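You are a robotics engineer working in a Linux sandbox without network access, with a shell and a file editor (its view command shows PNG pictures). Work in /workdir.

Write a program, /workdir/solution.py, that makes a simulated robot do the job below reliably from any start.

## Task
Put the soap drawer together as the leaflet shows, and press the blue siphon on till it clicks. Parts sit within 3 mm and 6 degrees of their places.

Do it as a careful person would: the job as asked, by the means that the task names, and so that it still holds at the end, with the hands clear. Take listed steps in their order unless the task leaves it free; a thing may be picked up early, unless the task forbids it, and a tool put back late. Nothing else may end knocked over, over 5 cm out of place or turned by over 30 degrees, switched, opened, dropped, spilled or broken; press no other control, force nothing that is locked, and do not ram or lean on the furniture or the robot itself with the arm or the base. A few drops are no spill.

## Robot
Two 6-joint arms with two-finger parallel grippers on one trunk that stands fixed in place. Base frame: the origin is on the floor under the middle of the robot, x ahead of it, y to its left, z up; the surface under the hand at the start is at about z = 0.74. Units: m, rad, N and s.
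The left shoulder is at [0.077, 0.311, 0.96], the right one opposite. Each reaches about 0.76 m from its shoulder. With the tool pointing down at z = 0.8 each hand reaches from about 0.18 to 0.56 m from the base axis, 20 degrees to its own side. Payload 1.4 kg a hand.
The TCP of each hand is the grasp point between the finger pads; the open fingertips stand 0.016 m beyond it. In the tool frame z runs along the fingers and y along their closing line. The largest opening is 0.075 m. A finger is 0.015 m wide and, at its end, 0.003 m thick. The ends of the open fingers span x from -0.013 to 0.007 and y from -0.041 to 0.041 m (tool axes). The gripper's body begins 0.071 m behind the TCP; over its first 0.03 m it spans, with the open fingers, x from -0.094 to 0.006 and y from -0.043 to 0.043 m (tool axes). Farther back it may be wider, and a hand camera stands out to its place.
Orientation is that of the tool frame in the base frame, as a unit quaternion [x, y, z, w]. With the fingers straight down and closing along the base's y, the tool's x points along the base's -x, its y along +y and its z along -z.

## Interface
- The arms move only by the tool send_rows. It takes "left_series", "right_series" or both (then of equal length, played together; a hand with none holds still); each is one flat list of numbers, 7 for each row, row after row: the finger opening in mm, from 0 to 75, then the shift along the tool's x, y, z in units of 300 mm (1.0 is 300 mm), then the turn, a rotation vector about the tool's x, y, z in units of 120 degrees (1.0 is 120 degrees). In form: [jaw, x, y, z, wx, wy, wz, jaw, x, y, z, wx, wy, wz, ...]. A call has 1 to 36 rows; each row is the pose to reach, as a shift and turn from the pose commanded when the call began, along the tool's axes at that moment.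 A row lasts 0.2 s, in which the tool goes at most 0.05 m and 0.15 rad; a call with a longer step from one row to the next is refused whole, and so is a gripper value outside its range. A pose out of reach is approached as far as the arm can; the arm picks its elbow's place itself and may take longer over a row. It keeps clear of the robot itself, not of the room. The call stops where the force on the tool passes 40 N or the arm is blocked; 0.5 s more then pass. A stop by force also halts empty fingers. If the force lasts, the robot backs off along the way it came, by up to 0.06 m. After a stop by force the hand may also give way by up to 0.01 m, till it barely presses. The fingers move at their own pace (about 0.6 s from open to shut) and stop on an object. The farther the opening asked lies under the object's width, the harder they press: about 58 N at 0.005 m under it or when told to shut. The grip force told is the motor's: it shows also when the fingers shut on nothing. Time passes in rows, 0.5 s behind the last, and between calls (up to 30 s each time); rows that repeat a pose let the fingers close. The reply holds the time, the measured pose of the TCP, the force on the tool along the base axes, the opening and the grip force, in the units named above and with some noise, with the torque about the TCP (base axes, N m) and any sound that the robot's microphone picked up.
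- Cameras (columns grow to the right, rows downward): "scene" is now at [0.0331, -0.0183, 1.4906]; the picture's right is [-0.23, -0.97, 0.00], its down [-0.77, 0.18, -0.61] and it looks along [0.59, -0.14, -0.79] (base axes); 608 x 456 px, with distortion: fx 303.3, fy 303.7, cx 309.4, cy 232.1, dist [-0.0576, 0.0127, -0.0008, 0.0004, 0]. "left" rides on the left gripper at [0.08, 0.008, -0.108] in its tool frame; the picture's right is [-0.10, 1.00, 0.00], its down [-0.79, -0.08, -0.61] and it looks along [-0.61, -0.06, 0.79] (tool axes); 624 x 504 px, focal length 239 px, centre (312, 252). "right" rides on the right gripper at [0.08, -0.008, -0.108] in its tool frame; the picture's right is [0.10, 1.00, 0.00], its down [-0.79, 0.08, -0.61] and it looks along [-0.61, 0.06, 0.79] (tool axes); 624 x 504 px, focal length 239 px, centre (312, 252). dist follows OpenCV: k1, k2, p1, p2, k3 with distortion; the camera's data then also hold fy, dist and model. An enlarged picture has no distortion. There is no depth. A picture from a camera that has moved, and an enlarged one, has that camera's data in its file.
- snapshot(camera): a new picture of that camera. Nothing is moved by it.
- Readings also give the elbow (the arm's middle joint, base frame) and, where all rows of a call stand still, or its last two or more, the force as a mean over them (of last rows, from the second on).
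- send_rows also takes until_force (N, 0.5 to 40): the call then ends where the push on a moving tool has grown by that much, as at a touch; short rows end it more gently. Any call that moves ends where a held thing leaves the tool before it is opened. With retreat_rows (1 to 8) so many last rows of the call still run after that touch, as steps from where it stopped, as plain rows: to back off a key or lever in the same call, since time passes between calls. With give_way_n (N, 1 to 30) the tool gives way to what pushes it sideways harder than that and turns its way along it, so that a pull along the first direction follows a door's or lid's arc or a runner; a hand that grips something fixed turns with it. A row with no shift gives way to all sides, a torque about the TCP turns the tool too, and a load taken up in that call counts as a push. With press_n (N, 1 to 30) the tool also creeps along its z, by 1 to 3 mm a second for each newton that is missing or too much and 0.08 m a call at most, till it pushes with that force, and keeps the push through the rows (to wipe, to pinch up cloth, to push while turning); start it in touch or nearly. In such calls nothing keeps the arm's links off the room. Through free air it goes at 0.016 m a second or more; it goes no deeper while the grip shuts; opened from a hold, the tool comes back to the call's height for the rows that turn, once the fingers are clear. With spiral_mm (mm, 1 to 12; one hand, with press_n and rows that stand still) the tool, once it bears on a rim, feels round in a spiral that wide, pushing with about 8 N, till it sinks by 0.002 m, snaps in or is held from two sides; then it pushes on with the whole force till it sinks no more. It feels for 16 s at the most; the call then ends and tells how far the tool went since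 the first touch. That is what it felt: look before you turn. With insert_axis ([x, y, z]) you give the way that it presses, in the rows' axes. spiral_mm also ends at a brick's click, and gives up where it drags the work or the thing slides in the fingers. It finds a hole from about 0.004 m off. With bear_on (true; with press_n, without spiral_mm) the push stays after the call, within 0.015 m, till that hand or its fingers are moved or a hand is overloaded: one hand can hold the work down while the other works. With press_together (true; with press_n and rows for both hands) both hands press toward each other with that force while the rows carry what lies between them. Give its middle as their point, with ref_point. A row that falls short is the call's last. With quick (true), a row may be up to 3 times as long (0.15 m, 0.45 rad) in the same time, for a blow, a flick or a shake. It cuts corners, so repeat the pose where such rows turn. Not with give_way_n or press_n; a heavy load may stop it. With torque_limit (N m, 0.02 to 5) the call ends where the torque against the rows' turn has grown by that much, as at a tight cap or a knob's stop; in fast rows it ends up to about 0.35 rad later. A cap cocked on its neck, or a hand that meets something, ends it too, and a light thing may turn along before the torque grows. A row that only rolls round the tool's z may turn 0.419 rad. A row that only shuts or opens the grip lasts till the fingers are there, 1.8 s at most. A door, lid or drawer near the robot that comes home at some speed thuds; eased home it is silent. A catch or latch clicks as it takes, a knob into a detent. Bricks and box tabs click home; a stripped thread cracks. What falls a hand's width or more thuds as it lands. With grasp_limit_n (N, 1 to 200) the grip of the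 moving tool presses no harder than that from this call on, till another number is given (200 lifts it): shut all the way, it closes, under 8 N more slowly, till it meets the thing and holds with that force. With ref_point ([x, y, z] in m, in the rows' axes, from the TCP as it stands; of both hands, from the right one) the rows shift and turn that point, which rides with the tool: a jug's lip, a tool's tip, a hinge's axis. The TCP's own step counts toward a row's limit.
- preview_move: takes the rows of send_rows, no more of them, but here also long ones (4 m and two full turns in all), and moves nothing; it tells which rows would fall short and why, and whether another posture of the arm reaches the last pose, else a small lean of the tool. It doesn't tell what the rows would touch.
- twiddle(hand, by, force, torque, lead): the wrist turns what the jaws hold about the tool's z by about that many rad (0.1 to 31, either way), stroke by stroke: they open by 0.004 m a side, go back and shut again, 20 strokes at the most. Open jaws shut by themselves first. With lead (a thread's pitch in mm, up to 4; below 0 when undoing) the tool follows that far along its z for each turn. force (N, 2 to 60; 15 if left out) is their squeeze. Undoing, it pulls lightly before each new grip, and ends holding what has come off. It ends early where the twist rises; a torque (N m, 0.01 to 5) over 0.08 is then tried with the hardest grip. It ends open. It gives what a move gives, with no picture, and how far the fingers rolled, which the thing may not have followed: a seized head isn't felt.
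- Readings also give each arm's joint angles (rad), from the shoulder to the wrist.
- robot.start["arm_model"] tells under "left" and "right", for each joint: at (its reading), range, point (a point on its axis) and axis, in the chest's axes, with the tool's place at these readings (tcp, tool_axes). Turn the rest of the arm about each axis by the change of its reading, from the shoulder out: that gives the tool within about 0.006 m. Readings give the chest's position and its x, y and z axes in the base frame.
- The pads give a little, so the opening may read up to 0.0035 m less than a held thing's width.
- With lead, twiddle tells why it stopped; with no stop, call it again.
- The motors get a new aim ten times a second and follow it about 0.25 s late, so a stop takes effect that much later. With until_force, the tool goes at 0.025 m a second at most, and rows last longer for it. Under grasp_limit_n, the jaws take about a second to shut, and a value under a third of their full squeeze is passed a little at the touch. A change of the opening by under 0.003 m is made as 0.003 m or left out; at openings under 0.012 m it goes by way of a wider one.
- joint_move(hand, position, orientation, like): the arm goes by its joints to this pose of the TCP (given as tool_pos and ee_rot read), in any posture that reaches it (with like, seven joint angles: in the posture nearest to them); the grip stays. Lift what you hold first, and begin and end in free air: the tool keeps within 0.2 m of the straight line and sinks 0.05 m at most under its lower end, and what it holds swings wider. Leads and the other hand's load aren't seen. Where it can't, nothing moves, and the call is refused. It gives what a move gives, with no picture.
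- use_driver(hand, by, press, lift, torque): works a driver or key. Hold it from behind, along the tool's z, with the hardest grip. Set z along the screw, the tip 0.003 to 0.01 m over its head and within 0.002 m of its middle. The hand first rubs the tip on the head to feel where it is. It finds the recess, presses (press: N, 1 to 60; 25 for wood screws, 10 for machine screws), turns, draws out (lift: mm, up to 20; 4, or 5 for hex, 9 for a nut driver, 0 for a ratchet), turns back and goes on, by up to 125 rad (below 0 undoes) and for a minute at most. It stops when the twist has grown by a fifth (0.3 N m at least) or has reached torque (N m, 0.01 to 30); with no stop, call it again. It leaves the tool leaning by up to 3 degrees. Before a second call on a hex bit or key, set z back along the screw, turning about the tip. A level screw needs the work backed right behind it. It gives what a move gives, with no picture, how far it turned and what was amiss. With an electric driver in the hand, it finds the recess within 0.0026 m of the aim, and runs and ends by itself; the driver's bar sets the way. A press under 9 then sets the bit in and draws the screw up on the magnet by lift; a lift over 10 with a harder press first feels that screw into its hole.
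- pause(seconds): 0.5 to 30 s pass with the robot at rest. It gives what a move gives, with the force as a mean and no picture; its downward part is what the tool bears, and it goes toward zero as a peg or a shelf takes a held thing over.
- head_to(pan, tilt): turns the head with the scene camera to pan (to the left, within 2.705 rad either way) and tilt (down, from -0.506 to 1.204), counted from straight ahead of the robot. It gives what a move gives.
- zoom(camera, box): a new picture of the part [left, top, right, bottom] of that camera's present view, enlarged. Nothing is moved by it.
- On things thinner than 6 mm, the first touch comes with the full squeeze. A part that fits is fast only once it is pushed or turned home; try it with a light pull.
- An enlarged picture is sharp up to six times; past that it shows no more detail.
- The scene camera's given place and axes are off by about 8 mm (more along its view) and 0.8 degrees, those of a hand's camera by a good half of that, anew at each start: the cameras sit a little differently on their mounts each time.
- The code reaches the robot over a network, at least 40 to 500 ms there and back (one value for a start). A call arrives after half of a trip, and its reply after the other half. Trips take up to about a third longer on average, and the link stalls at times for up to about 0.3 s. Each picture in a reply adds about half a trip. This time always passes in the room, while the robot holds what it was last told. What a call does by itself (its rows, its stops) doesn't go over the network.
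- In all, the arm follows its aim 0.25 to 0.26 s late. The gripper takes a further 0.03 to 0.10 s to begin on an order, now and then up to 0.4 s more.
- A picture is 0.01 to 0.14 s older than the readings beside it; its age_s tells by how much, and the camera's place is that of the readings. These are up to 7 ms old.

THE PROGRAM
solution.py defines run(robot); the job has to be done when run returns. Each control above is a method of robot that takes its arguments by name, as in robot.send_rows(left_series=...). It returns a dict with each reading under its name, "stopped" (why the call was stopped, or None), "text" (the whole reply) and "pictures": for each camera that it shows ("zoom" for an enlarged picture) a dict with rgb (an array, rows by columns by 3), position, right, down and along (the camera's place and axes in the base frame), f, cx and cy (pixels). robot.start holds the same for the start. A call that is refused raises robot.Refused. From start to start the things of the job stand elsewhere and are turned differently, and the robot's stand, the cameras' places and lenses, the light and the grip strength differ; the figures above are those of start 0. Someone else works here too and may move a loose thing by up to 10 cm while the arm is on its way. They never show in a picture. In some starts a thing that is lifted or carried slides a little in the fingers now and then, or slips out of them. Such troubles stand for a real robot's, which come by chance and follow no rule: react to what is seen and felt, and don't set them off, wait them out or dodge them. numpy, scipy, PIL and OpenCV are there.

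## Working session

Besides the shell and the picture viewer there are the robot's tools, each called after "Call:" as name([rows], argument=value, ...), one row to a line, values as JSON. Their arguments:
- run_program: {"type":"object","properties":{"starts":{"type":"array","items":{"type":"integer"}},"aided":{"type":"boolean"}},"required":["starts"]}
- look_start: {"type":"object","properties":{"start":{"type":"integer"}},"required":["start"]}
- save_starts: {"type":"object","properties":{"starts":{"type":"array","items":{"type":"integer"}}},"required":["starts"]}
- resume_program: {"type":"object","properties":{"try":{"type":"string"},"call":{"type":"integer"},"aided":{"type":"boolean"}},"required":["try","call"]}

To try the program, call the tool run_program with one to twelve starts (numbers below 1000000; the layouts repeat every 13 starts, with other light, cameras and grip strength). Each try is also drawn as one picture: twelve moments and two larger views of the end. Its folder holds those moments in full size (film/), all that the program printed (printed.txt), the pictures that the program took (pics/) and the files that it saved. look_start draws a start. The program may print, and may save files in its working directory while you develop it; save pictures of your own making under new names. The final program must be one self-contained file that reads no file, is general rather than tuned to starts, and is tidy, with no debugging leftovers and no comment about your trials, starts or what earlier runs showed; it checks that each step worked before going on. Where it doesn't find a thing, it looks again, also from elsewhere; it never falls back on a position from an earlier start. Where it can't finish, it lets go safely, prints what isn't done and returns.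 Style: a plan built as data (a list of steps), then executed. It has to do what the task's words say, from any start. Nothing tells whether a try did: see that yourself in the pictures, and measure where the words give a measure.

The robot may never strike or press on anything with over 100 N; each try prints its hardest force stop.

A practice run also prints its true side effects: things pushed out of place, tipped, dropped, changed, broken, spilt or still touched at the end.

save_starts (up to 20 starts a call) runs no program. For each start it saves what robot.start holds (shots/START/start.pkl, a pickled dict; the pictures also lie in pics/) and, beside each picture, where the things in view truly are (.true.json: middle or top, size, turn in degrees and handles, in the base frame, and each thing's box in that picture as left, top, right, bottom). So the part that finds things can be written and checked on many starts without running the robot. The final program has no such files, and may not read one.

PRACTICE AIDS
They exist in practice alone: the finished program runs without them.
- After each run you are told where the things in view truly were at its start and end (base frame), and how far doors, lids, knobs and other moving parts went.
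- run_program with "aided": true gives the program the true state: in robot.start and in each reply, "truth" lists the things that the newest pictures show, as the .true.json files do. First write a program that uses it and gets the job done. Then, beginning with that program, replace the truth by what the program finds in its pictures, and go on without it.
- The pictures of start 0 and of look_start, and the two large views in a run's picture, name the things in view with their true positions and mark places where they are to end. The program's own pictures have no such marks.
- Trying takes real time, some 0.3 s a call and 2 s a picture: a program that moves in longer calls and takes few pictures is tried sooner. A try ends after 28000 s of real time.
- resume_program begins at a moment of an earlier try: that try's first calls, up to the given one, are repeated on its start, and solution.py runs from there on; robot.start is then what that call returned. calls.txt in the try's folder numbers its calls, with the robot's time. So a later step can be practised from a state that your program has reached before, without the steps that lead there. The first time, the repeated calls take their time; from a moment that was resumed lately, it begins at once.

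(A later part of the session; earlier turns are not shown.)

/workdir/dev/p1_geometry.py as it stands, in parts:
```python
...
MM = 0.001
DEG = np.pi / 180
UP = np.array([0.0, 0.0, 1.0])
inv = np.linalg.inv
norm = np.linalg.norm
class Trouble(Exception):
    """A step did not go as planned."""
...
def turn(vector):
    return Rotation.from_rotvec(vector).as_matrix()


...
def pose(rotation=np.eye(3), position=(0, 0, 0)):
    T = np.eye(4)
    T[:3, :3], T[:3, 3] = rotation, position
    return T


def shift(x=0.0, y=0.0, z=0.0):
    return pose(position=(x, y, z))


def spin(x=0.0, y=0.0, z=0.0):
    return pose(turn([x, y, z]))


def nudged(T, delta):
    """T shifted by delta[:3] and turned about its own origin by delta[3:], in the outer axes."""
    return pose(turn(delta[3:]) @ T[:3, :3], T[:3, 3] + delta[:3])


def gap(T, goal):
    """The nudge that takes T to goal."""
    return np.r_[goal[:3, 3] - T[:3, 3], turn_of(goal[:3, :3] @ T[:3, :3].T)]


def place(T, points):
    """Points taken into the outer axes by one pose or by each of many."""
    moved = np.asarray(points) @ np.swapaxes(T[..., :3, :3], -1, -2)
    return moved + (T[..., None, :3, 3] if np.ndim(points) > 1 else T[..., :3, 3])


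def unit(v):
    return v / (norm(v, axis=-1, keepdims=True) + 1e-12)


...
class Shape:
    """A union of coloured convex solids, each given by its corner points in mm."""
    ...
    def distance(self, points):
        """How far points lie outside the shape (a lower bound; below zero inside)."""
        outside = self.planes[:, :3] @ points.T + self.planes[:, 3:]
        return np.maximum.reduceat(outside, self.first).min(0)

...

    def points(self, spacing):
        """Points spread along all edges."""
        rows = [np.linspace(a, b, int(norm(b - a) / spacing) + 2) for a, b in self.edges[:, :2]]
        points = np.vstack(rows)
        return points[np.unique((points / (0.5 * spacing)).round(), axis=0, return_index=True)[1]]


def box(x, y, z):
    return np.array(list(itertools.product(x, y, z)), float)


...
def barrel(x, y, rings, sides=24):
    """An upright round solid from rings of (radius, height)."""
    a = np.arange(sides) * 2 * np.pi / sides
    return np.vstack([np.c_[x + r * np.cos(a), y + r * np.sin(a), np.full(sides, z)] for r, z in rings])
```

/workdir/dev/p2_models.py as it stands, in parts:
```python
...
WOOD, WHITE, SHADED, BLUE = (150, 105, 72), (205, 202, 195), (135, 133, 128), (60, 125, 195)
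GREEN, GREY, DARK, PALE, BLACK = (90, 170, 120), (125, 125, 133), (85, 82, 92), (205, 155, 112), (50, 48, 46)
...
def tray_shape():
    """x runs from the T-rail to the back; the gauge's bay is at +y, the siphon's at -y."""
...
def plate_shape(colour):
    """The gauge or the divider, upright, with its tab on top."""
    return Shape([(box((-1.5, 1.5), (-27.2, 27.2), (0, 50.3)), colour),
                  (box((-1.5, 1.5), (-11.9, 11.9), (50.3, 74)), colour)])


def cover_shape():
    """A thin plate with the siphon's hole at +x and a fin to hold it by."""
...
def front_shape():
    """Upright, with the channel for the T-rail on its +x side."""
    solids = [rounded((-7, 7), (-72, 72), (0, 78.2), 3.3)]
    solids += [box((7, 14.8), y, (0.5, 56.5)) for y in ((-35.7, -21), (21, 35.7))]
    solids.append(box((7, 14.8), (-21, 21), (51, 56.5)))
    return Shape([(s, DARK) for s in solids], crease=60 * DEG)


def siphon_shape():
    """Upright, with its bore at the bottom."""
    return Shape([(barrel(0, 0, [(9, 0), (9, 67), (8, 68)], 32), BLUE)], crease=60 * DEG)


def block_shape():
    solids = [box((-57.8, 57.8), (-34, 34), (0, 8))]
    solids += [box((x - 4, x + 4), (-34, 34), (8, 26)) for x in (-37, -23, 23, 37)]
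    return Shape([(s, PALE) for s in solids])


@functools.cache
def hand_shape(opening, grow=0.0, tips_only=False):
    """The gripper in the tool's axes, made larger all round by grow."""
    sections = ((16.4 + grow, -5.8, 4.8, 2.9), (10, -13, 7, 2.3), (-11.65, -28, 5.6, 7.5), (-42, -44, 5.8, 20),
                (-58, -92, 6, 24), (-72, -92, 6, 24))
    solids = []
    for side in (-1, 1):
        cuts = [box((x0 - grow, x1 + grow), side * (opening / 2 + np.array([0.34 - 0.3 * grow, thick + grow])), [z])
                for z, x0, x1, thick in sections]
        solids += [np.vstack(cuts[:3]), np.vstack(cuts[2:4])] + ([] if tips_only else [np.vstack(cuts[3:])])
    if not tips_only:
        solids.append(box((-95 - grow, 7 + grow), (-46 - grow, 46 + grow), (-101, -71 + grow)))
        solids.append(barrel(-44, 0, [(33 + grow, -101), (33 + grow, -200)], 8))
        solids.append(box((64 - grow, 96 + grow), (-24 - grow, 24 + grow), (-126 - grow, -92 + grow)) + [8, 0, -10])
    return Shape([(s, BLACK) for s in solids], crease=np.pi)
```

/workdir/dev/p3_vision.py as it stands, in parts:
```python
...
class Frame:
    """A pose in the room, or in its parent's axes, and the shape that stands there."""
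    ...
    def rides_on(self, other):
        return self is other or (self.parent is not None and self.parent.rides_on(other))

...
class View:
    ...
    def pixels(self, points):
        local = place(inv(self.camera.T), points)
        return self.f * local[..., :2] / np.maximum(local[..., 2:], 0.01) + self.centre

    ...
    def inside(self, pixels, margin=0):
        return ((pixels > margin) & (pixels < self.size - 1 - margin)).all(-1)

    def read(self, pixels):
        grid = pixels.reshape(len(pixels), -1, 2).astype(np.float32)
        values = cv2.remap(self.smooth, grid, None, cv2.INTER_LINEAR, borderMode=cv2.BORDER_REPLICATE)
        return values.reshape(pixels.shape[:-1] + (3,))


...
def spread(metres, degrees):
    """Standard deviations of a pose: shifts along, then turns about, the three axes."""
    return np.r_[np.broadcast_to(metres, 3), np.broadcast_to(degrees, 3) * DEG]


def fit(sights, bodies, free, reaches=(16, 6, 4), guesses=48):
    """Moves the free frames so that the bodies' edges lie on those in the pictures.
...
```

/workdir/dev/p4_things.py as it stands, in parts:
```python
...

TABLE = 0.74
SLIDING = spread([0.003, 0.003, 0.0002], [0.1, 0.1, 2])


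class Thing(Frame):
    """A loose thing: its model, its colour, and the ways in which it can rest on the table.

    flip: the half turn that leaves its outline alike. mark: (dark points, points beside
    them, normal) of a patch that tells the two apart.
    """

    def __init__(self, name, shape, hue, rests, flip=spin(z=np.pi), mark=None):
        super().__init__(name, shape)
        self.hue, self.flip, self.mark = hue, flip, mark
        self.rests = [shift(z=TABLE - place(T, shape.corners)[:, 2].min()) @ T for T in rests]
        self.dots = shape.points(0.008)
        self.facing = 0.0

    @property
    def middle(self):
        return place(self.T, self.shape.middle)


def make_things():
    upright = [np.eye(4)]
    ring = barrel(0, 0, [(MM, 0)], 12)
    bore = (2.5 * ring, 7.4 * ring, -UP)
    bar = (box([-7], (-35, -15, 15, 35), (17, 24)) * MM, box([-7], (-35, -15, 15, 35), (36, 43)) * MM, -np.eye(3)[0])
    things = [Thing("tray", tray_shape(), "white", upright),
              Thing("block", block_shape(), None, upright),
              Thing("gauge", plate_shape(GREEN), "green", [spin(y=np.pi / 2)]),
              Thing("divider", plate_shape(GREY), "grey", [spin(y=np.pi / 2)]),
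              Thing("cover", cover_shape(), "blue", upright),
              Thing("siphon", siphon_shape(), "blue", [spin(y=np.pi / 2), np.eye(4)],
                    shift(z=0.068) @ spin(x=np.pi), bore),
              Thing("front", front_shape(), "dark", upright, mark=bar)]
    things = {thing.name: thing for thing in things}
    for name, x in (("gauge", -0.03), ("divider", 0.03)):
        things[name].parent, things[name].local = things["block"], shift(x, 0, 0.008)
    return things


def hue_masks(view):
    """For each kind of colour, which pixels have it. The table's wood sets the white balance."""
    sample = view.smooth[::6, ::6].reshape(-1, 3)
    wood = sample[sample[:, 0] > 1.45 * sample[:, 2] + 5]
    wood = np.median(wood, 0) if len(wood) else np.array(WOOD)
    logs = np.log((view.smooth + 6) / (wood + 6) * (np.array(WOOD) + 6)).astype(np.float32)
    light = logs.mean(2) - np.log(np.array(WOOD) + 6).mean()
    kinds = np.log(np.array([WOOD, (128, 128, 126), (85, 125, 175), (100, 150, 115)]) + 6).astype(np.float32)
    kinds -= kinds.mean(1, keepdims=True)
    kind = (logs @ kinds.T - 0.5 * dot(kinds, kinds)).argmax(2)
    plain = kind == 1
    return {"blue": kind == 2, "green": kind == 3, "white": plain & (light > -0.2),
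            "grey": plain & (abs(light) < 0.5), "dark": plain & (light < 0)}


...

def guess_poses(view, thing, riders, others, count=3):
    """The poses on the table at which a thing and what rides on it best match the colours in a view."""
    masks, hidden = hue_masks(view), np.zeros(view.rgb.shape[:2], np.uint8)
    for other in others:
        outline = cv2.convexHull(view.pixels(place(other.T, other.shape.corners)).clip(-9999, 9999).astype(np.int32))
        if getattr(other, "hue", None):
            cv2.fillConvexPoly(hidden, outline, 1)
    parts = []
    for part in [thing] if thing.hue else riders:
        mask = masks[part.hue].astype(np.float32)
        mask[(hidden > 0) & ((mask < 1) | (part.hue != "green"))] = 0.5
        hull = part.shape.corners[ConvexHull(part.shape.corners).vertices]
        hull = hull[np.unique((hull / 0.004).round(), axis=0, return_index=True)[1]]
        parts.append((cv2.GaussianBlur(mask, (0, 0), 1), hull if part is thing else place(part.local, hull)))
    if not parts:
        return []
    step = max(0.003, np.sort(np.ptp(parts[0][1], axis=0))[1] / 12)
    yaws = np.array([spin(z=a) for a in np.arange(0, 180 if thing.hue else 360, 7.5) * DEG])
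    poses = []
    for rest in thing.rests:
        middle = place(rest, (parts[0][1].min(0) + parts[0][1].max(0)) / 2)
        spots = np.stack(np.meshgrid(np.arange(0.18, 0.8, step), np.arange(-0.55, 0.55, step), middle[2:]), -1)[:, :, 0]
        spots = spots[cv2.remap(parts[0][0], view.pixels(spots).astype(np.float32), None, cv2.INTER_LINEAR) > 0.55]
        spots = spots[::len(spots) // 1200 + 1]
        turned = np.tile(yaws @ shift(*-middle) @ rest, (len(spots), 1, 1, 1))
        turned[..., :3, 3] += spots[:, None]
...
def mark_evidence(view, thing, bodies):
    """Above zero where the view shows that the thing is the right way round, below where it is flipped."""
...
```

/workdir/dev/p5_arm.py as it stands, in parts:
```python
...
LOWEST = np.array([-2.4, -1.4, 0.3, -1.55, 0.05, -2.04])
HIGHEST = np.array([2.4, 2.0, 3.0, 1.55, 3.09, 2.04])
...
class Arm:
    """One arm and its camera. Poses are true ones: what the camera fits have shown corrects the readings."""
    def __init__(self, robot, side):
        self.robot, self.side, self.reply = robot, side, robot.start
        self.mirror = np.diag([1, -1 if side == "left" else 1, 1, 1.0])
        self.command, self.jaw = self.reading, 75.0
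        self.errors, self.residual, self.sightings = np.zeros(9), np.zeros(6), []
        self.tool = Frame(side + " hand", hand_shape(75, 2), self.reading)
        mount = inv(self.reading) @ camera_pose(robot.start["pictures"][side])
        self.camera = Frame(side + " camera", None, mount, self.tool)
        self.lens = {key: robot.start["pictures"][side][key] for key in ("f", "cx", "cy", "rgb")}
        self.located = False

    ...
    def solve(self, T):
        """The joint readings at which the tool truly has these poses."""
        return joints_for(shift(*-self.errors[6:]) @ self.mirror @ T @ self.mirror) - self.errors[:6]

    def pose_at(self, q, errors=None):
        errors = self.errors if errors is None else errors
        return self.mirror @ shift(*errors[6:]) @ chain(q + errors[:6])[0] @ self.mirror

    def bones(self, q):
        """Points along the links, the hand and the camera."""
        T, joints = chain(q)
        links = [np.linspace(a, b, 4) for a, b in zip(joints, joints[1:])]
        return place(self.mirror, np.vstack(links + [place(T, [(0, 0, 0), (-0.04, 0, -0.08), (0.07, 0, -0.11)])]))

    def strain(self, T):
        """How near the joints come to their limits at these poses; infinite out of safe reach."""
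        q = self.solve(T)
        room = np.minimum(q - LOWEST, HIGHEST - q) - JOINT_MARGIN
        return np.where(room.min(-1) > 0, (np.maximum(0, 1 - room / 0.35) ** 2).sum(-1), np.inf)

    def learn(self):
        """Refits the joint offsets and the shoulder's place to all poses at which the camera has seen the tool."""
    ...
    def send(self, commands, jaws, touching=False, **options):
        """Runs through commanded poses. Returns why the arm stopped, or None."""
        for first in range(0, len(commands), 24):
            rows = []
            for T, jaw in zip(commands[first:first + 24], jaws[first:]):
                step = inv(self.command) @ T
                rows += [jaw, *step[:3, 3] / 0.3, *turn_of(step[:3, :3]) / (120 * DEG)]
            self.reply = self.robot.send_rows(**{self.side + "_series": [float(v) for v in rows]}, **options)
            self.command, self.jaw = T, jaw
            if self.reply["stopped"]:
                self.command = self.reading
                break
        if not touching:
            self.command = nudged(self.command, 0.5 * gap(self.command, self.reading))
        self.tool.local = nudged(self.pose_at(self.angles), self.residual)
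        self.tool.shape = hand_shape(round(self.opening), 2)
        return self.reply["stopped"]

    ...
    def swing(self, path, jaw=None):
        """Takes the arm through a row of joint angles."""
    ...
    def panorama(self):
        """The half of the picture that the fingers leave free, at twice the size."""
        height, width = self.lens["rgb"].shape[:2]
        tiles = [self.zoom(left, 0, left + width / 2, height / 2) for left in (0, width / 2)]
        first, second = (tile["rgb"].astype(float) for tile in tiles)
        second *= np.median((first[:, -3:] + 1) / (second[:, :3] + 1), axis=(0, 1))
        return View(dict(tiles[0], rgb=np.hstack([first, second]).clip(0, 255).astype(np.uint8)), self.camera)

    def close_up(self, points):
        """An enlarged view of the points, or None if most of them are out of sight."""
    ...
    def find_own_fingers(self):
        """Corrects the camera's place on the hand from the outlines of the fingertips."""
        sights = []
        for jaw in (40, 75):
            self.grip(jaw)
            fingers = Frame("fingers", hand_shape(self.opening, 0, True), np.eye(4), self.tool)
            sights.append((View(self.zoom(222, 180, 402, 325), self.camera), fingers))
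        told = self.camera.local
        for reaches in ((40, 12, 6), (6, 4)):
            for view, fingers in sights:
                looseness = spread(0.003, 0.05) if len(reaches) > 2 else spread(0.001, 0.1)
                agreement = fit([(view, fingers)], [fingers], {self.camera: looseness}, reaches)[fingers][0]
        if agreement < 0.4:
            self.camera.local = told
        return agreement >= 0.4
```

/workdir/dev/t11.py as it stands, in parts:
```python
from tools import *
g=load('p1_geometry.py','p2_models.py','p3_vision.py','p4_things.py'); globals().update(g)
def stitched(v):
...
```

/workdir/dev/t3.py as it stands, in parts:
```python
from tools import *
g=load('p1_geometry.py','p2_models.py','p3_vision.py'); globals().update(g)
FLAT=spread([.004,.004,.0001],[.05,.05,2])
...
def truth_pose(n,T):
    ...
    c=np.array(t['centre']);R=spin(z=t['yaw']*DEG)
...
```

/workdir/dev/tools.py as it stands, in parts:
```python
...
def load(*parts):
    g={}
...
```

```bash
cd /workdir/dev; python - <<'E'
s=open('p2_models.py').read()
i=s.index('@functools.cache')
s=s[:i]+'''@functools.cache
def hand_shape(opening, tips_only=False):
    """The gripper in the tool's axes: its bare fingertips, or all of it with a margin that grows toward the wrist."""
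    sections = ((16.4, -5.8, 4.8, 2.9), (10, -13, 7, 2.3), (-11.65, -28, 5.6, 7.5), (-42, -44, 5.8, 20),
                (-58, -92, 6, 24), (-72, -92, 6, 24))
    margins = np.zeros(6) if tips_only else (1.2, 1.5, 2.5, 4, 6, 6)
    solids = []
    for side in (-1, 1):
        cuts = [box((x0 - m, x1 + m), side * (opening / 2 + np.array([0.34 - 0.1 * m, thick + m])), [z + m])
                for (z, x0, x1, thick), m in zip(sections, margins)]
        solids += [np.vstack(cuts[:3]), np.vstack(cuts[2:4])] + ([] if tips_only else [np.vstack(cuts[3:])])
    if not tips_only:
        solids += [box((-101, 11), (-52, 52), (-105, -65)), barrel(-44, 0, [(42, -105), (42, -210)], 8),
                   box((64, 110), (-28, 28), (-142, -94))]
    return Shape([(s, BLACK) for s in solids], crease=np.pi)
'''
open('p2_models.py','w').write(s)
s=open('p1_geometry.py').read()
i=s.index('    def points(self, spacing)'); j=s.index('def box(')
s=s[:i]+'''    @functools.cached_property
    def dots(self):
        """Points spread along all edges."""
        points = np.vstack([np.linspace(a, b, int(norm(b - a) / 0.006) + 2) for a, b in self.edges[:, :2]])
        return points[np.unique((points / 0.002).round(), axis=0, return_index=True)[1]]

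    def touches(self, T, other, margin):
        """Whether this shape, at pose T in the other's axes, comes within margin of the other."""
        if norm(place(T, self.middle) - other.middle) > self.radius + other.radius + margin:
            return False
        for solid, points in ((other, place(T, self.dots)), (self, place(inv(T), other.dots))):
            points = points[((points > solid.low - margin) & (points < solid.high + margin)).all(1)]
            if len(points) and solid.distance(points).min() < margin:
                return True
        return False


'''+s[j:]
s=s.replace('''def nudged(''','''def lifted(T, height):
    return shift(z=height) @ T


def nudged(''')
open('p1_geometry.py','w').write(s)
s=open('p5_arm.py').read()
s=s.replace("hand_shape(75, 2)","hand_shape(75)").replace("hand_shape(round(self.opening), 2)","hand_shape(round(self.opening))").replace("hand_shape(self.opening, 0, True)","hand_shape(self.opening, True)")
open('p5_arm.py','w').write(s)
s=open('p4_things.py').read()
i=s.index('TABLE = 0.74'); j=s.index('def hue_masks')
s=s[:i]+'''TABLE = 0.74
HALF_TURN = spin(z=np.pi)

# Tool poses in a thing's axes: where the open hand comes down, where it shuts, and how it then holds the thing.
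Grip = namedtuple("Grip", "take shut hold width opening cost")


def pinches(point, closing, leans, width, cost=0.0, room=20):
    """Grips from above with the fingertips at a point (mm), leaning about the closing line by some degrees."""
    grips = []
    for y, lean in itertools.product((np.array(closing), -np.array(closing)), leans):
        z = turn(np.array(closing) * lean * DEG) @ -UP
        T = pose(np.c_[np.cross(y, z), y, z], np.array(point) * MM) @ shift(z=-0.01)
        grips.append(Grip(T, T, T, width, min(75, width + room), cost))
    return grips


def scoops(grips):
    """For a front too far off for an upright hand: the far finger hooks its top and tips it into the grip."""
    tipped = []
    for grip, pitch in itertools.product(grips, np.array([-42, -36, -28, 28, 36, 42]) * DEG):
        toward = np.sign(pitch)
        shut = shift(toward * 0.007) @ spin(y=pitch) @ shift(-toward * 0.007, 0, 0.002) @ grip.hold
        tip = place(shut, [(0, -0.0375, 0.01), (0, 0.0375, 0.01)])
        tip = tip[tip[:, 2].argmax()]
        take = shift(-toward * 0.019 - tip[0], 0, 0.068 - tip[2]) @ shut
        tipped.append(Grip(take, shut, grip.hold, grip.width, 75, 4 + 4 * abs(pitch)))
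    return tipped


class Thing(Frame):
    """A loose thing: its model, its colour, the ways in which it can rest on the table and be held.

    alike: turns that leave it the same. flip: the half turn that leaves only its outline the same.
    mark: (dark points, points beside them, normal) of a patch that tells the two apart.
    """

    def __init__(self, name, shape, hue, grips=(), rests=(np.eye(4),), alike=(np.eye(4),), flip=None, mark=None):
        super().__init__(name, shape)
        self.hue, self.grips, self.alike, self.flip, self.mark = hue, grips, np.array(alike), flip, mark
        self.rests = [lifted(T, TABLE - place(T, shape.corners)[:, 2].min()) for T in rests]
        self.evidence = 0.0

    @property
    def known(self):
        return self.local is not None and getattr(self.parent, "known", True)

    @property
    def middle(self):
        return place(self.T, self.shape.middle)

    @property
    def corners(self):
        return place(self.T, self.shape.corners)


def make_things():
    X, Y = np.eye(3)[:2]
    leans = (-50, -40, -30, -20, -10, 0, 10, 20, 30, 40, 50)
    walls = [grip for x in (-95, -22, 22, 95) for y in (-58.5, 0, 58.5)
             for grip in pinches((x, y, 42), Y, (-45, -25, 0, 25, 45), 3, 3 * np.hypot(x, y) * MM)]
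    walls += [grip for y in (-29, 29) for grip in pinches((118.5, y, 42), X, (-45, -25, 0, 25, 45), 3, 0.4)]
    tab = pinches((0, 0, 58), X, leans, 3)
    fin = pinches((-24, 0, 12.5), Y, leans, 6) + pinches((-24, 0, 12.5), X, leans, 30, 1.5, 14)
    tube = pinches((0, 0, 54), Y, (0, 10, 20), 18, 0, 16) + pinches((-1.7, 0, 52), Y, (-55, -60, -65), 18)
    tube += pinches((-1.7, 0, 34), Y, (-55, -65, -78, -90, -102, -115, -125), 18)
    edge = [grip for y in (-25, 0, 25) for grip in pinches((0, y, 68), X, leans, 14, 0.03 * abs(y), 24)]
    edge += scoops(pinches((0, 0, 68), X, [0], 14))

    ring = barrel(0, 0, [(MM, 0)], 12)
    bore = (2.5 * ring, 7.4 * ring, -UP)
    bar = [box([-7], (-35, -15, 15, 35), z) * MM for z in ((17, 24), (36, 43))] + [-X]
    flat, either_way = [spin(y=np.pi / 2)], [np.eye(4), HALF_TURN]
    things = [Thing("tray", tray_shape(), "white", walls, flip=HALF_TURN),
              Thing("block", block_shape(), None),
              Thing("gauge", plate_shape(GREEN), "green", tab, flat, either_way),
              Thing("divider", plate_shape(GREY), "grey", tab, flat, either_way),
              Thing("cover", cover_shape(), "blue", fin, flip=HALF_TURN),
              Thing("front", front_shape(), "dark", edge, flip=HALF_TURN, mark=bar),
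              Thing("siphon", siphon_shape(), "blue", tube, flat + [np.eye(4)],
                    [spin(z=a * DEG) for a in range(0, 360, 15)], lifted(spin(x=np.pi), 0.068), bore)]
    things = {thing.name: thing for thing in things}
    for name, x in (("gauge", -0.03), ("divider", 0.03)):
        things[name].parent, things[name].local = things["block"], shift(x, 0, 0.008)
    return things


'''+s[j:]
s=s.replace('"dark": plain & (light < 0)','"dark": plain & (light < 0.1)')
s=s.replace("others, count=3)","others, count=2)")
s=s.replace("np.arange(0, 180 if thing.hue else 360, 7.5)","np.arange(0, 360 if thing.flip is None else 180, 7.5)")
s=s.replace('''        outline = cv2.convexHull(view.pixels(place(other.T, other.shape.corners)).clip(-9999, 9999).astype(np.int32))
        if getattr(other, "hue", None):
            cv2.fillConvexPoly(hidden, outline, 1)
''','''        if other.hue:
            cv2.fillConvexPoly(hidden, cv2.convexHull(view.pixels(other.corners).astype(np.int32)), 1)
''')
open('p4_things.py','w').write(s)
E
cat > p6_bench.py <<'E'


# ---------------------------------------------------------------- keeping track of the bench

ON_TABLE = spread([0.002, 0.002, 1e-6], [1e-4, 1e-4, 1])
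IN_SLOT = spread([0.001, 0.002, 0.0005], [0.5, 1.5, 1])
IN_HAND = spread([0.001, 0.0004, 0.001], [0.5, 1, 0.5])
LOOKOUTS = ((0.58, 0.15), (0.38, 0.2), (0.45, -0.1), (0.55, 0.38), (0.3, 0.4), (0.68, 0.0), (0.3, 0.0))
SEEN, ENOUGH_POINTS = 0.42, 20


class Bench:
    """What is known of the things on the table, and the looking and moving about that keeps it true."""

    def __init__(self, robot):
        self.arms = [Arm(robot, "left"), Arm(robot, "right")]
        self.things = make_things()
        self.tray = self.things["tray"]
        self.mount = Frame("robot's mount", Shape([(box((0, 155), (-430, 430), (780, 900)), BLACK)]), np.eye(4))
        self.leaflet, self.leaflet_foot = None, np.zeros((0, 3))

    @property
    def known(self):
        return [thing for thing in self.things.values() if thing.known]

    @property
    def bodies(self):
        return self.known + [arm.tool for arm in self.arms]

    def other(self, arm):
        return self.arms[1 - self.arms.index(arm)]

    def riders(self, frame):
        return [thing for thing in self.things.values() if thing.parent is frame]

    def obstacles(self, without=None):
        things = [thing for thing in self.known if not thing.rides_on(without)]
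        return things + [self.mount] + ([self.leaflet] if self.leaflet else [])

    # ------------------------------------------------------------ looking

    def looseness(self, thing):
        if thing.parent is None:
            return ON_TABLE
        return IN_SLOT if isinstance(thing.parent, Thing) else IN_HAND

    def refit(self, views, free, reaches=(10, 4), things=None):
        """Fits things (all, if none are named) and the free frames to the views."""
        sights = [(view, thing) for view in views for thing in things or self.known
                  if view.inside(view.pixels(place(thing.T, thing.shape.dots))).any()]
        return fit(sights, self.bodies, free, reaches, 96) if sights else {}

    def lock_on(self, arm):
        """Finds the hand's true pose, after a long move, from the resting things that its camera shows."""
        view, guess = arm.snapshot(), arm.tool.local
        resting = [thing for thing in self.known if thing.parent is not arm.tool]
        doubt = spread(0.006, 1.2) if len(arm.sightings) > 2 else spread(0.012, 2.5)
        marks = self.refit([view], {arm.tool: doubt}, (30, 12, 5), resting)
        if not any(agreement > SEEN and count > ENOUGH_POINTS for agreement, count in marks.values()):
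            arm.tool.local = guess
        return view

    def look(self, arm, points, watcher=None):
        """Fits everything around some points from close up. Returns the things that are not where they should be."""
        views, free = [], {arm.tool: spread(0.0008, 0.25)}
        if not arm.located:
            views, free = [self.lock_on(arm)], {arm.tool: spread(0.003, 0.7)}
        views.append(arm.close_up(points) or arm.snapshot())
        for thing in self.riders(arm.tool):
            self.follow_slide(thing, views[-1])
        if watcher:
            views += filter(None, [watcher.close_up(points)])
            free[watcher.tool] = spread(0.001, 0.15)
        self.marks = self.refit(views, free | {thing: self.looseness(thing) for thing in self.known})
        self.views = views
        lost = self.contradicted(self.marks)
        if len(lost) < sum(count > ENOUGH_POINTS for _, count in self.marks.values()):
            arm.learn()
        return lost

    def follow_slide(self, thing, view):
        """Finds a held thing again if it has slid in the fingers."""
        def trial(start, looseness, reaches):
            thing.local = start
            return self.refit([view], {thing: looseness}, reaches, [thing]).get(thing, (0, 0))[0], thing.local

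        before = thing.local
        tries = [trial(before, IN_HAND, (10, 4))]
        if tries[0][0] < 0.6:
            for slide, twist in itertools.product((0, 0.006), (-0.2, 0, 0.2)):
                start = shift(z=slide) @ spin(y=twist) @ before
                tries.append(trial(start, IN_HAND * [4, 1, 4, 1, 5, 1], (30, 10, 4)))
        best = max(tries, key=lambda t: t[0])
        thing.local = best[1] if best[0] > tries[0][0] + 0.15 else before

    @staticmethod
    def contradicted(marks):
        return [thing for thing, (agreement, count) in marks.items()
                if agreement < (0.6 * SEEN if thing.hue in (None, "grey") else SEEN) and count > ENOUGH_POINTS]

    def forget(self, things):
        for thing in things:
            if thing.parent not in things and (thing.hue or self.riders(thing)):
                thing.parent, thing.local, thing.evidence = None, None, 0.0

    def search(self, thing, views, free=None):
        """Looks for a thing, with what rides on it, all over the views. Returns whether it was found."""
        riders, free = self.riders(thing), free or {}
        guesses = [T for view in views for _, T in guess_poses(view, thing, riders, self.known)]
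        if thing.flip is not None:
            guesses += [T @ thing.flip for T in guesses]
        before, tries = [frame.local for frame in free], []
        for T in guesses:
            thing.local = T
            marks = self.refit(views, free | {thing: 2.5 * ON_TABLE}, (14, 5), [thing] + riders).values()
            whole = max(view.inside(view.pixels(place(thing.T, thing.shape.dots))).mean() for view in views)
            score = sum(a * n for a, n in marks) / (sum(n for _, n in marks) + ENOUGH_POINTS)
            tries.append((score * (whole > 0.9), thing.local, [frame.local for frame in free]))
            for frame, local in zip(free, before):
                frame.local = local
        score, thing.local, poses = max(tries, key=lambda t: t[0], default=(0, None, before))
        if score < SEEN:
            thing.local = None
            return False
        for frame, local in zip(free, poses):
            frame.local = local
        return True

    def tell_ends(self, thing, views):
        """Decides between a thing's pose and the flipped one that has the same outline."""
        results = []
        for T in (thing.local, thing.local @ thing.flip):
            thing.local = T
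            marks = self.refit(views, {thing: ON_TABLE}, (10, 4), [thing])
            results.append((thing.local, marks.get(thing, (0, 0))[0]))
        thing.local = results[0][0]
        thing.evidence += np.clip(10 * (results[0][1] - results[1][1]), -1, 1)
        if thing.mark:
            thing.evidence += sum(mark_evidence(view, thing, self.bodies) for view in views)
        if thing.evidence < 0:
            thing.local, thing.evidence = results[1][0], -thing.evidence

    def note_leaflet(self, view):
        """Takes what is pale and far back on the table for the leaflet, which leans away from the robot."""
        spots = box(np.arange(0.6, 0.86, 0.005), np.arange(-0.42, 0.42, 0.005), [TABLE])
        pale = cv2.morphologyEx(hue_masks(view)["white"].astype(np.uint8), cv2.MORPH_OPEN, np.ones((9, 9)))
        for thing in self.known:
            outline = cv2.convexHull(view.pixels(thing.corners).astype(np.int32))
            cv2.polylines(cv2.fillConvexPoly(pale, outline, 0), [outline], True, 0, 14)
        seen = cv2.remap(pale, view.pixels(spots)[None].astype(np.float32), None, cv2.INTER_NEAREST)[0]
        self.leaflet_foot = np.vstack([self.leaflet_foot, spots[seen > 0]])
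        if len(self.leaflet_foot) > 100:
            solid = np.vstack([self.leaflet_foot, self.leaflet_foot + [0.07, 0, 0.27]]) / MM
            self.leaflet = Frame("leaflet", Shape([(solid, WHITE)]), np.eye(4))

    def survey(self, needed):
        """Looks over the table with both hands, from one place after another, till all things are found."""
        for x, y in LOOKOUTS:
            for arm in self.arms:
                self.gaze(arm, (x, -y * arm.mirror[1, 1], TABLE))
            views = self.take_in_table()
            for thing in self.things.values():
                if views and not thing.known and thing.parent is None:
                    self.search(thing, views)
            doubtful = [thing for thing in self.known if thing.flip is not None and thing.evidence < 0.4]
            for thing in doubtful:
                close = [arm.close_up(thing.corners) for arm in self.arms if arm.located]
                self.tell_ends(thing, [view for view in close if view])
            free = {arm.tool: spread(0.002, 0.4) for arm in self.arms}
            self.refit(views, free | {thing: self.looseness(thing) for thing in self.known})
            if all(thing.known and (thing.flip is None or thing.evidence >= 0.4) for thing in self.things.values()):
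                if self.leaflet is None:
                    for view in views:
                        self.note_leaflet(view)
                return
        for thing in needed:
            if not thing.known:
                raise Trouble(f"the {thing.name} is nowhere to be seen")

    def take_in_table(self):
        """Wide views from those hands whose true pose could be found. Forgets things that have gone."""
        views = []
        for arm in self.arms:
            view = arm.panorama()
            if arm.sightings:
                if not arm.located:
                    self.lock_on(arm)
            else:
                known = self.tray.local
                self.tray.local = None
                found = self.search(self.tray, [view], {arm.tool: spread(0.01, 2.5)})
                if known is not None:
                    if found:
                        seen = max((self.tray.local, self.tray.local @ HALF_TURN), key=lambda T: T[:3, 0] @ known[:3, 0])
                        arm.tool.local = known @ inv(seen) @ arm.tool.local
                    self.tray.local = known
                if not found:
                    continue
            self.refit([view], {arm.tool: spread(0.003, 0.7)})
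            arm.learn()
            views.append(view)
        self.forget(self.contradicted(self.refit(views, {thing: self.looseness(thing) for thing in self.known})))
        return views

    # ------------------------------------------------------------ moving about

    def is_clear(self, shape, T, obstacles, margin=0.0):
        if place(T, shape.corners)[:, 2].min() < TABLE + margin:
            return False
        return not any(shape.touches(inv(thing.T) @ T, thing.shape, margin) for thing in obstacles)

    def arms_apart(self, arm, q, other_q, room):
        return norm(arm.bones(q)[:, None] - self.other(arm).bones(other_q), axis=2).min() > room

    def travel(self, arm, goal, jaw=None):
        """Swings an arm to a pose by the lowest way that is clear for the hand and what it holds."""
        def raised(q, height):
            above = arm.solve(lifted(arm.pose_at(q), height))
            return above if ((above > LOWEST + 0.02) & (above < HIGHEST - 0.02)).all() else q - np.eye(6)[1] * 2.2 * height

        start, end = arm.angles, arm.solve(goal)
        if abs(end - start).max() < 0.05 and jaw is None:
            return
        obstacles, there = self.obstacles(arm.tool), self.other(arm).angles
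        loads = [(hand_shape(round(max(arm.opening, jaw or 0))), np.eye(4))]
        loads += [(thing.shape, thing.local) for thing in self.riders(arm.tool)]
        margin = 0.016 if len(arm.sightings) > 2 else 0.03
        for first, second in sorted(itertools.product((0, 0.03, 0.06, 0.1, 0.16), repeat=2), key=sum):
            corners = [start, raised(start, first), raised(end, second), end]
            path = np.vstack([np.linspace(a, b, int(abs(b - a).max() / 0.05) + 2)[1:]
                              for a, b in zip(corners, corners[1:]) if abs(b - a).max() > 1e-3] + [end])
            for q in path:
                T = arm.pose_at(q)
                room = min(margin, 0.4 * min(norm(T[:3, 3] - P[:3, 3]) for P in (arm.tool.T, goal)) - 0.004)
                if not (all(self.is_clear(shape, T @ local, obstacles, room) for shape, local in loads)
                        and self.arms_apart(arm, q, there, 0.11)):
                    break
            else:
                return arm.swing(path[::-2][::-1], jaw)
        raise Trouble(f"no clear way for the {arm.side} arm")

    def gaze(self, arm, target, avoid=()):
        """Aims a hand's camera at a point from high on its own side, clear of some postures of the other arm."""
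        for (x, y), z in itertools.product(((0.22, 0.33), (0.18, 0.42), (0.12, 0.5)), np.arange(1.2, 0.97, -0.02)):
            eye = np.array([x, -y * arm.mirror[1, 1], z])
            ahead = unit(target - eye)
            across = unit(np.cross(UP, ahead))
            T = pose(np.c_[np.cross(across, ahead), across, ahead], eye) @ spin(y=0.2) @ shift(-0.08, 0, 0.108)
            if arm.strain(T) < np.inf and all(self.arms_apart(arm, arm.solve(T), q, 0.2) for q in avoid):
                return self.travel(arm, T, None if arm.jaw == 75 else 75)
        raise Trouble(f"no place for the {arm.side} hand to watch from")
E
cat > t12.py <<'E'
# offline survey on recorded panoramas
from tools import *
g=load('p1_geometry.py','p2_models.py','p3_vision.py','p4_things.py','p5_arm.py','p6_bench.py'); globals().update(g)
from t3 import truth_pose
class Fake:
    def __init__(s,D,st):
        s.D=D; s.start=pickle.load(open(f'../shots/{st}/start.pkl','rb')); s.k={'left':0,'right':1}; s.cur={}
    def snapshot(s,camera): return {'pictures':{camera:s.cur[camera]['pic']}}
    def zoom(s,camera,box):
        v=s.cur[camera]
        if box[1]==0 and box[3]==252 and box[2]-box[0]==312: return {'pictures':{'zoom':v['tiles'][int(box[0]>0)]}}
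        im=np.zeros((1008,1248,3),np.uint8); im[:]=cv2.resize(v['pic']['rgb'],None,fx=2,fy=2); im[:504]=np.hstack([t['rgb'] for t in v['tiles']])
        k=624/(box[2]-box[0]); M=np.array([[k/2,0,-box[0]*k+k/4-.5],[0,k/2,-box[1]*k+k/4-.5]])
        return {'pictures':{'zoom':dict(rgb=cv2.warpAffine(im,M,(624,504),flags=cv2.INTER_CUBIC),f=239.05*k,cx=(312-box[0])*k,cy=(252-box[1])*k)}}
def gaze(self,arm,tg,avoid=()):
    R=arm.robot; 
    if R.k[arm.side]>5: raise Trouble('out')
    v=R.cur[arm.side]=R.D['views'][R.k[arm.side]]; R.k[arm.side]+=2
    arm.reply={arm.side+'_ee_rot':Rotation.from_matrix(v['read'][:3,:3]).as_quat(),arm.side+'_tool_pos':v['read'][:3,3]}
    arm.residual=np.zeros(6); arm.located=False; arm.tool.local=arm.pose_at(arm.angles)
Bench.gaze=gaze
ims=[]
for s in range(26,39):
    D=pickle.load(open(f'../runs/{13 if s<38 else 12:03d}_start{s}/data.pkl','rb')); R=Fake(D,s); B=Bench(R); t=time.time()
    try: B.survey([])
    except Trouble as e: print('TROUBLE',e)
    A=truth_pose('tray',D['truth'])@inv(B.tray.T); w=gap(np.eye(4),A); out=f"{s} n={R.k['left']//2} t={time.time()-t:.0f} w={w[:2]/MM//1}{w[5]/DEG:.0f} "
    for n,th in B.things.items():
        if n=='block': continue
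        if not th.known: out+=f' {n}:NONE'; continue
        T=truth_pose(n,D['truth']); e=norm(place(A,th.middle)-place(T,th.shape.middle))/MM; ax=2 if n=='siphon' else 0
        out+=f" {n[:2]}:{e:.0f},{np.arccos(np.clip((A@th.T)[:3,ax]@T[:3,ax],-1,1))/DEG:.0f},{th.evidence:.1f}"
    print(out, B.leaflet and B.leaflet.shape.low[:2].round(2))
E
python t12.py 2>&1 | tail -20
```

```text
26 n=2 t=6 w=[-8. 14.]-1  tr:0,0,0.6 ga:2,0,0.0 di:1,0,0.0 co:2,0,1.0 fr:1,0,1.8 si:2,0,0.9 [ 0.73 -0.13]
27 n=3 t=7 w=[ 27. -41.]1  tr:0,0,1.0 ga:1,1,0.0 di:1,1,0.0 co:3,0,0.5 fr:2,1,2.4 si:3,1,0.5 [ 0.79 -0.19]
TROUBLE out
28 n=3 t=7 w=[-16. -56.]5  tr:0,0,1.0 ga:3,1,0.0 di:3,0,0.0 co:1,0,1.0 fr:1,1,0.6 si:3,1,0.2 None
29 n=1 t=4 w=[ 17. -44.]2  tr:0,0,1.0 ga:1,0,0.0 di:1,1,0.0 co:1,0,1.0 fr:0,1,2.1 si:1,0,0.8 [ 0.66 -0.42]
30 n=3 t=7 w=[-41.  29.]-4  tr:0,0,1.0 ga:2,0,0.0 di:1,1,0.0 co:2,0,1.0 fr:1,0,1.7 si:2,0,0.4 [0.79 0.08]
31 n=2 t=6 w=[3. 9.]-1  tr:0,0,1.0 ga:2,1,0.0 di:2,0,0.0 co:1,0,1.0 fr:1,0,1.9 si:2,179,0.5 [ 0.78 -0.2 ]
TROUBLE out
32 n=3 t=7 w=[  8. -24.]1  tr:0,0,1.0 ga:1,0,0.0 di:1,1,0.0 co:1,0,1.0 fr:1,0,1.2 si:2,1,0.2 None
TROUBLE out
33 n=3 t=7 w=[18.  4.]-2  tr:0,0,0.9 ga:1,0,0.0 di:1,0,0.0 co:2,1,1.0 fr:2,0,1.0 siphon:NONE None
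34 n=2 t=6 w=[-7. -4.]2  tr:0,0,1.0 ga:1,0,0.0 di:1,0,0.0 co:2,0,1.0 fr:1,0,2.2 si:1,0,0.6 [ 0.7  -0.07]
35 n=1 t=4 w=[6. 6.]-0  tr:0,0,0.7 ga:2,1,0.0 di:2,1,0.0 co:1,0,1.0 fr:2,0,1.7 si:2,1,2.2 [ 0.8  -0.33]
36 n=2 t=5 w=[  3. -12.]5  tr:0,0,0.9 ga:2,1,0.0 di:3,1,0.0 co:2,1,0.8 fr:2,0,2.0 si:1,1,0.5 [ 0.72 -0.39]
37 n=1 t=4 w=[-12.  14.]-1  tr:0,0,0.8 ga:2,1,0.0 di:3,1,0.0 co:1,1,0.8 fr:2,0,0.9 si:2,1,0.9 [ 0.83 -0.06]
TROUBLE out
38 n=3 t=7 w=[-10.   0.]-0  tr:0,0,0.9 ga:2,1,0.0 di:1,1,0.0 co:1,1,1.0 fr:1,1,1.1 si:2,180,0.4 None
```

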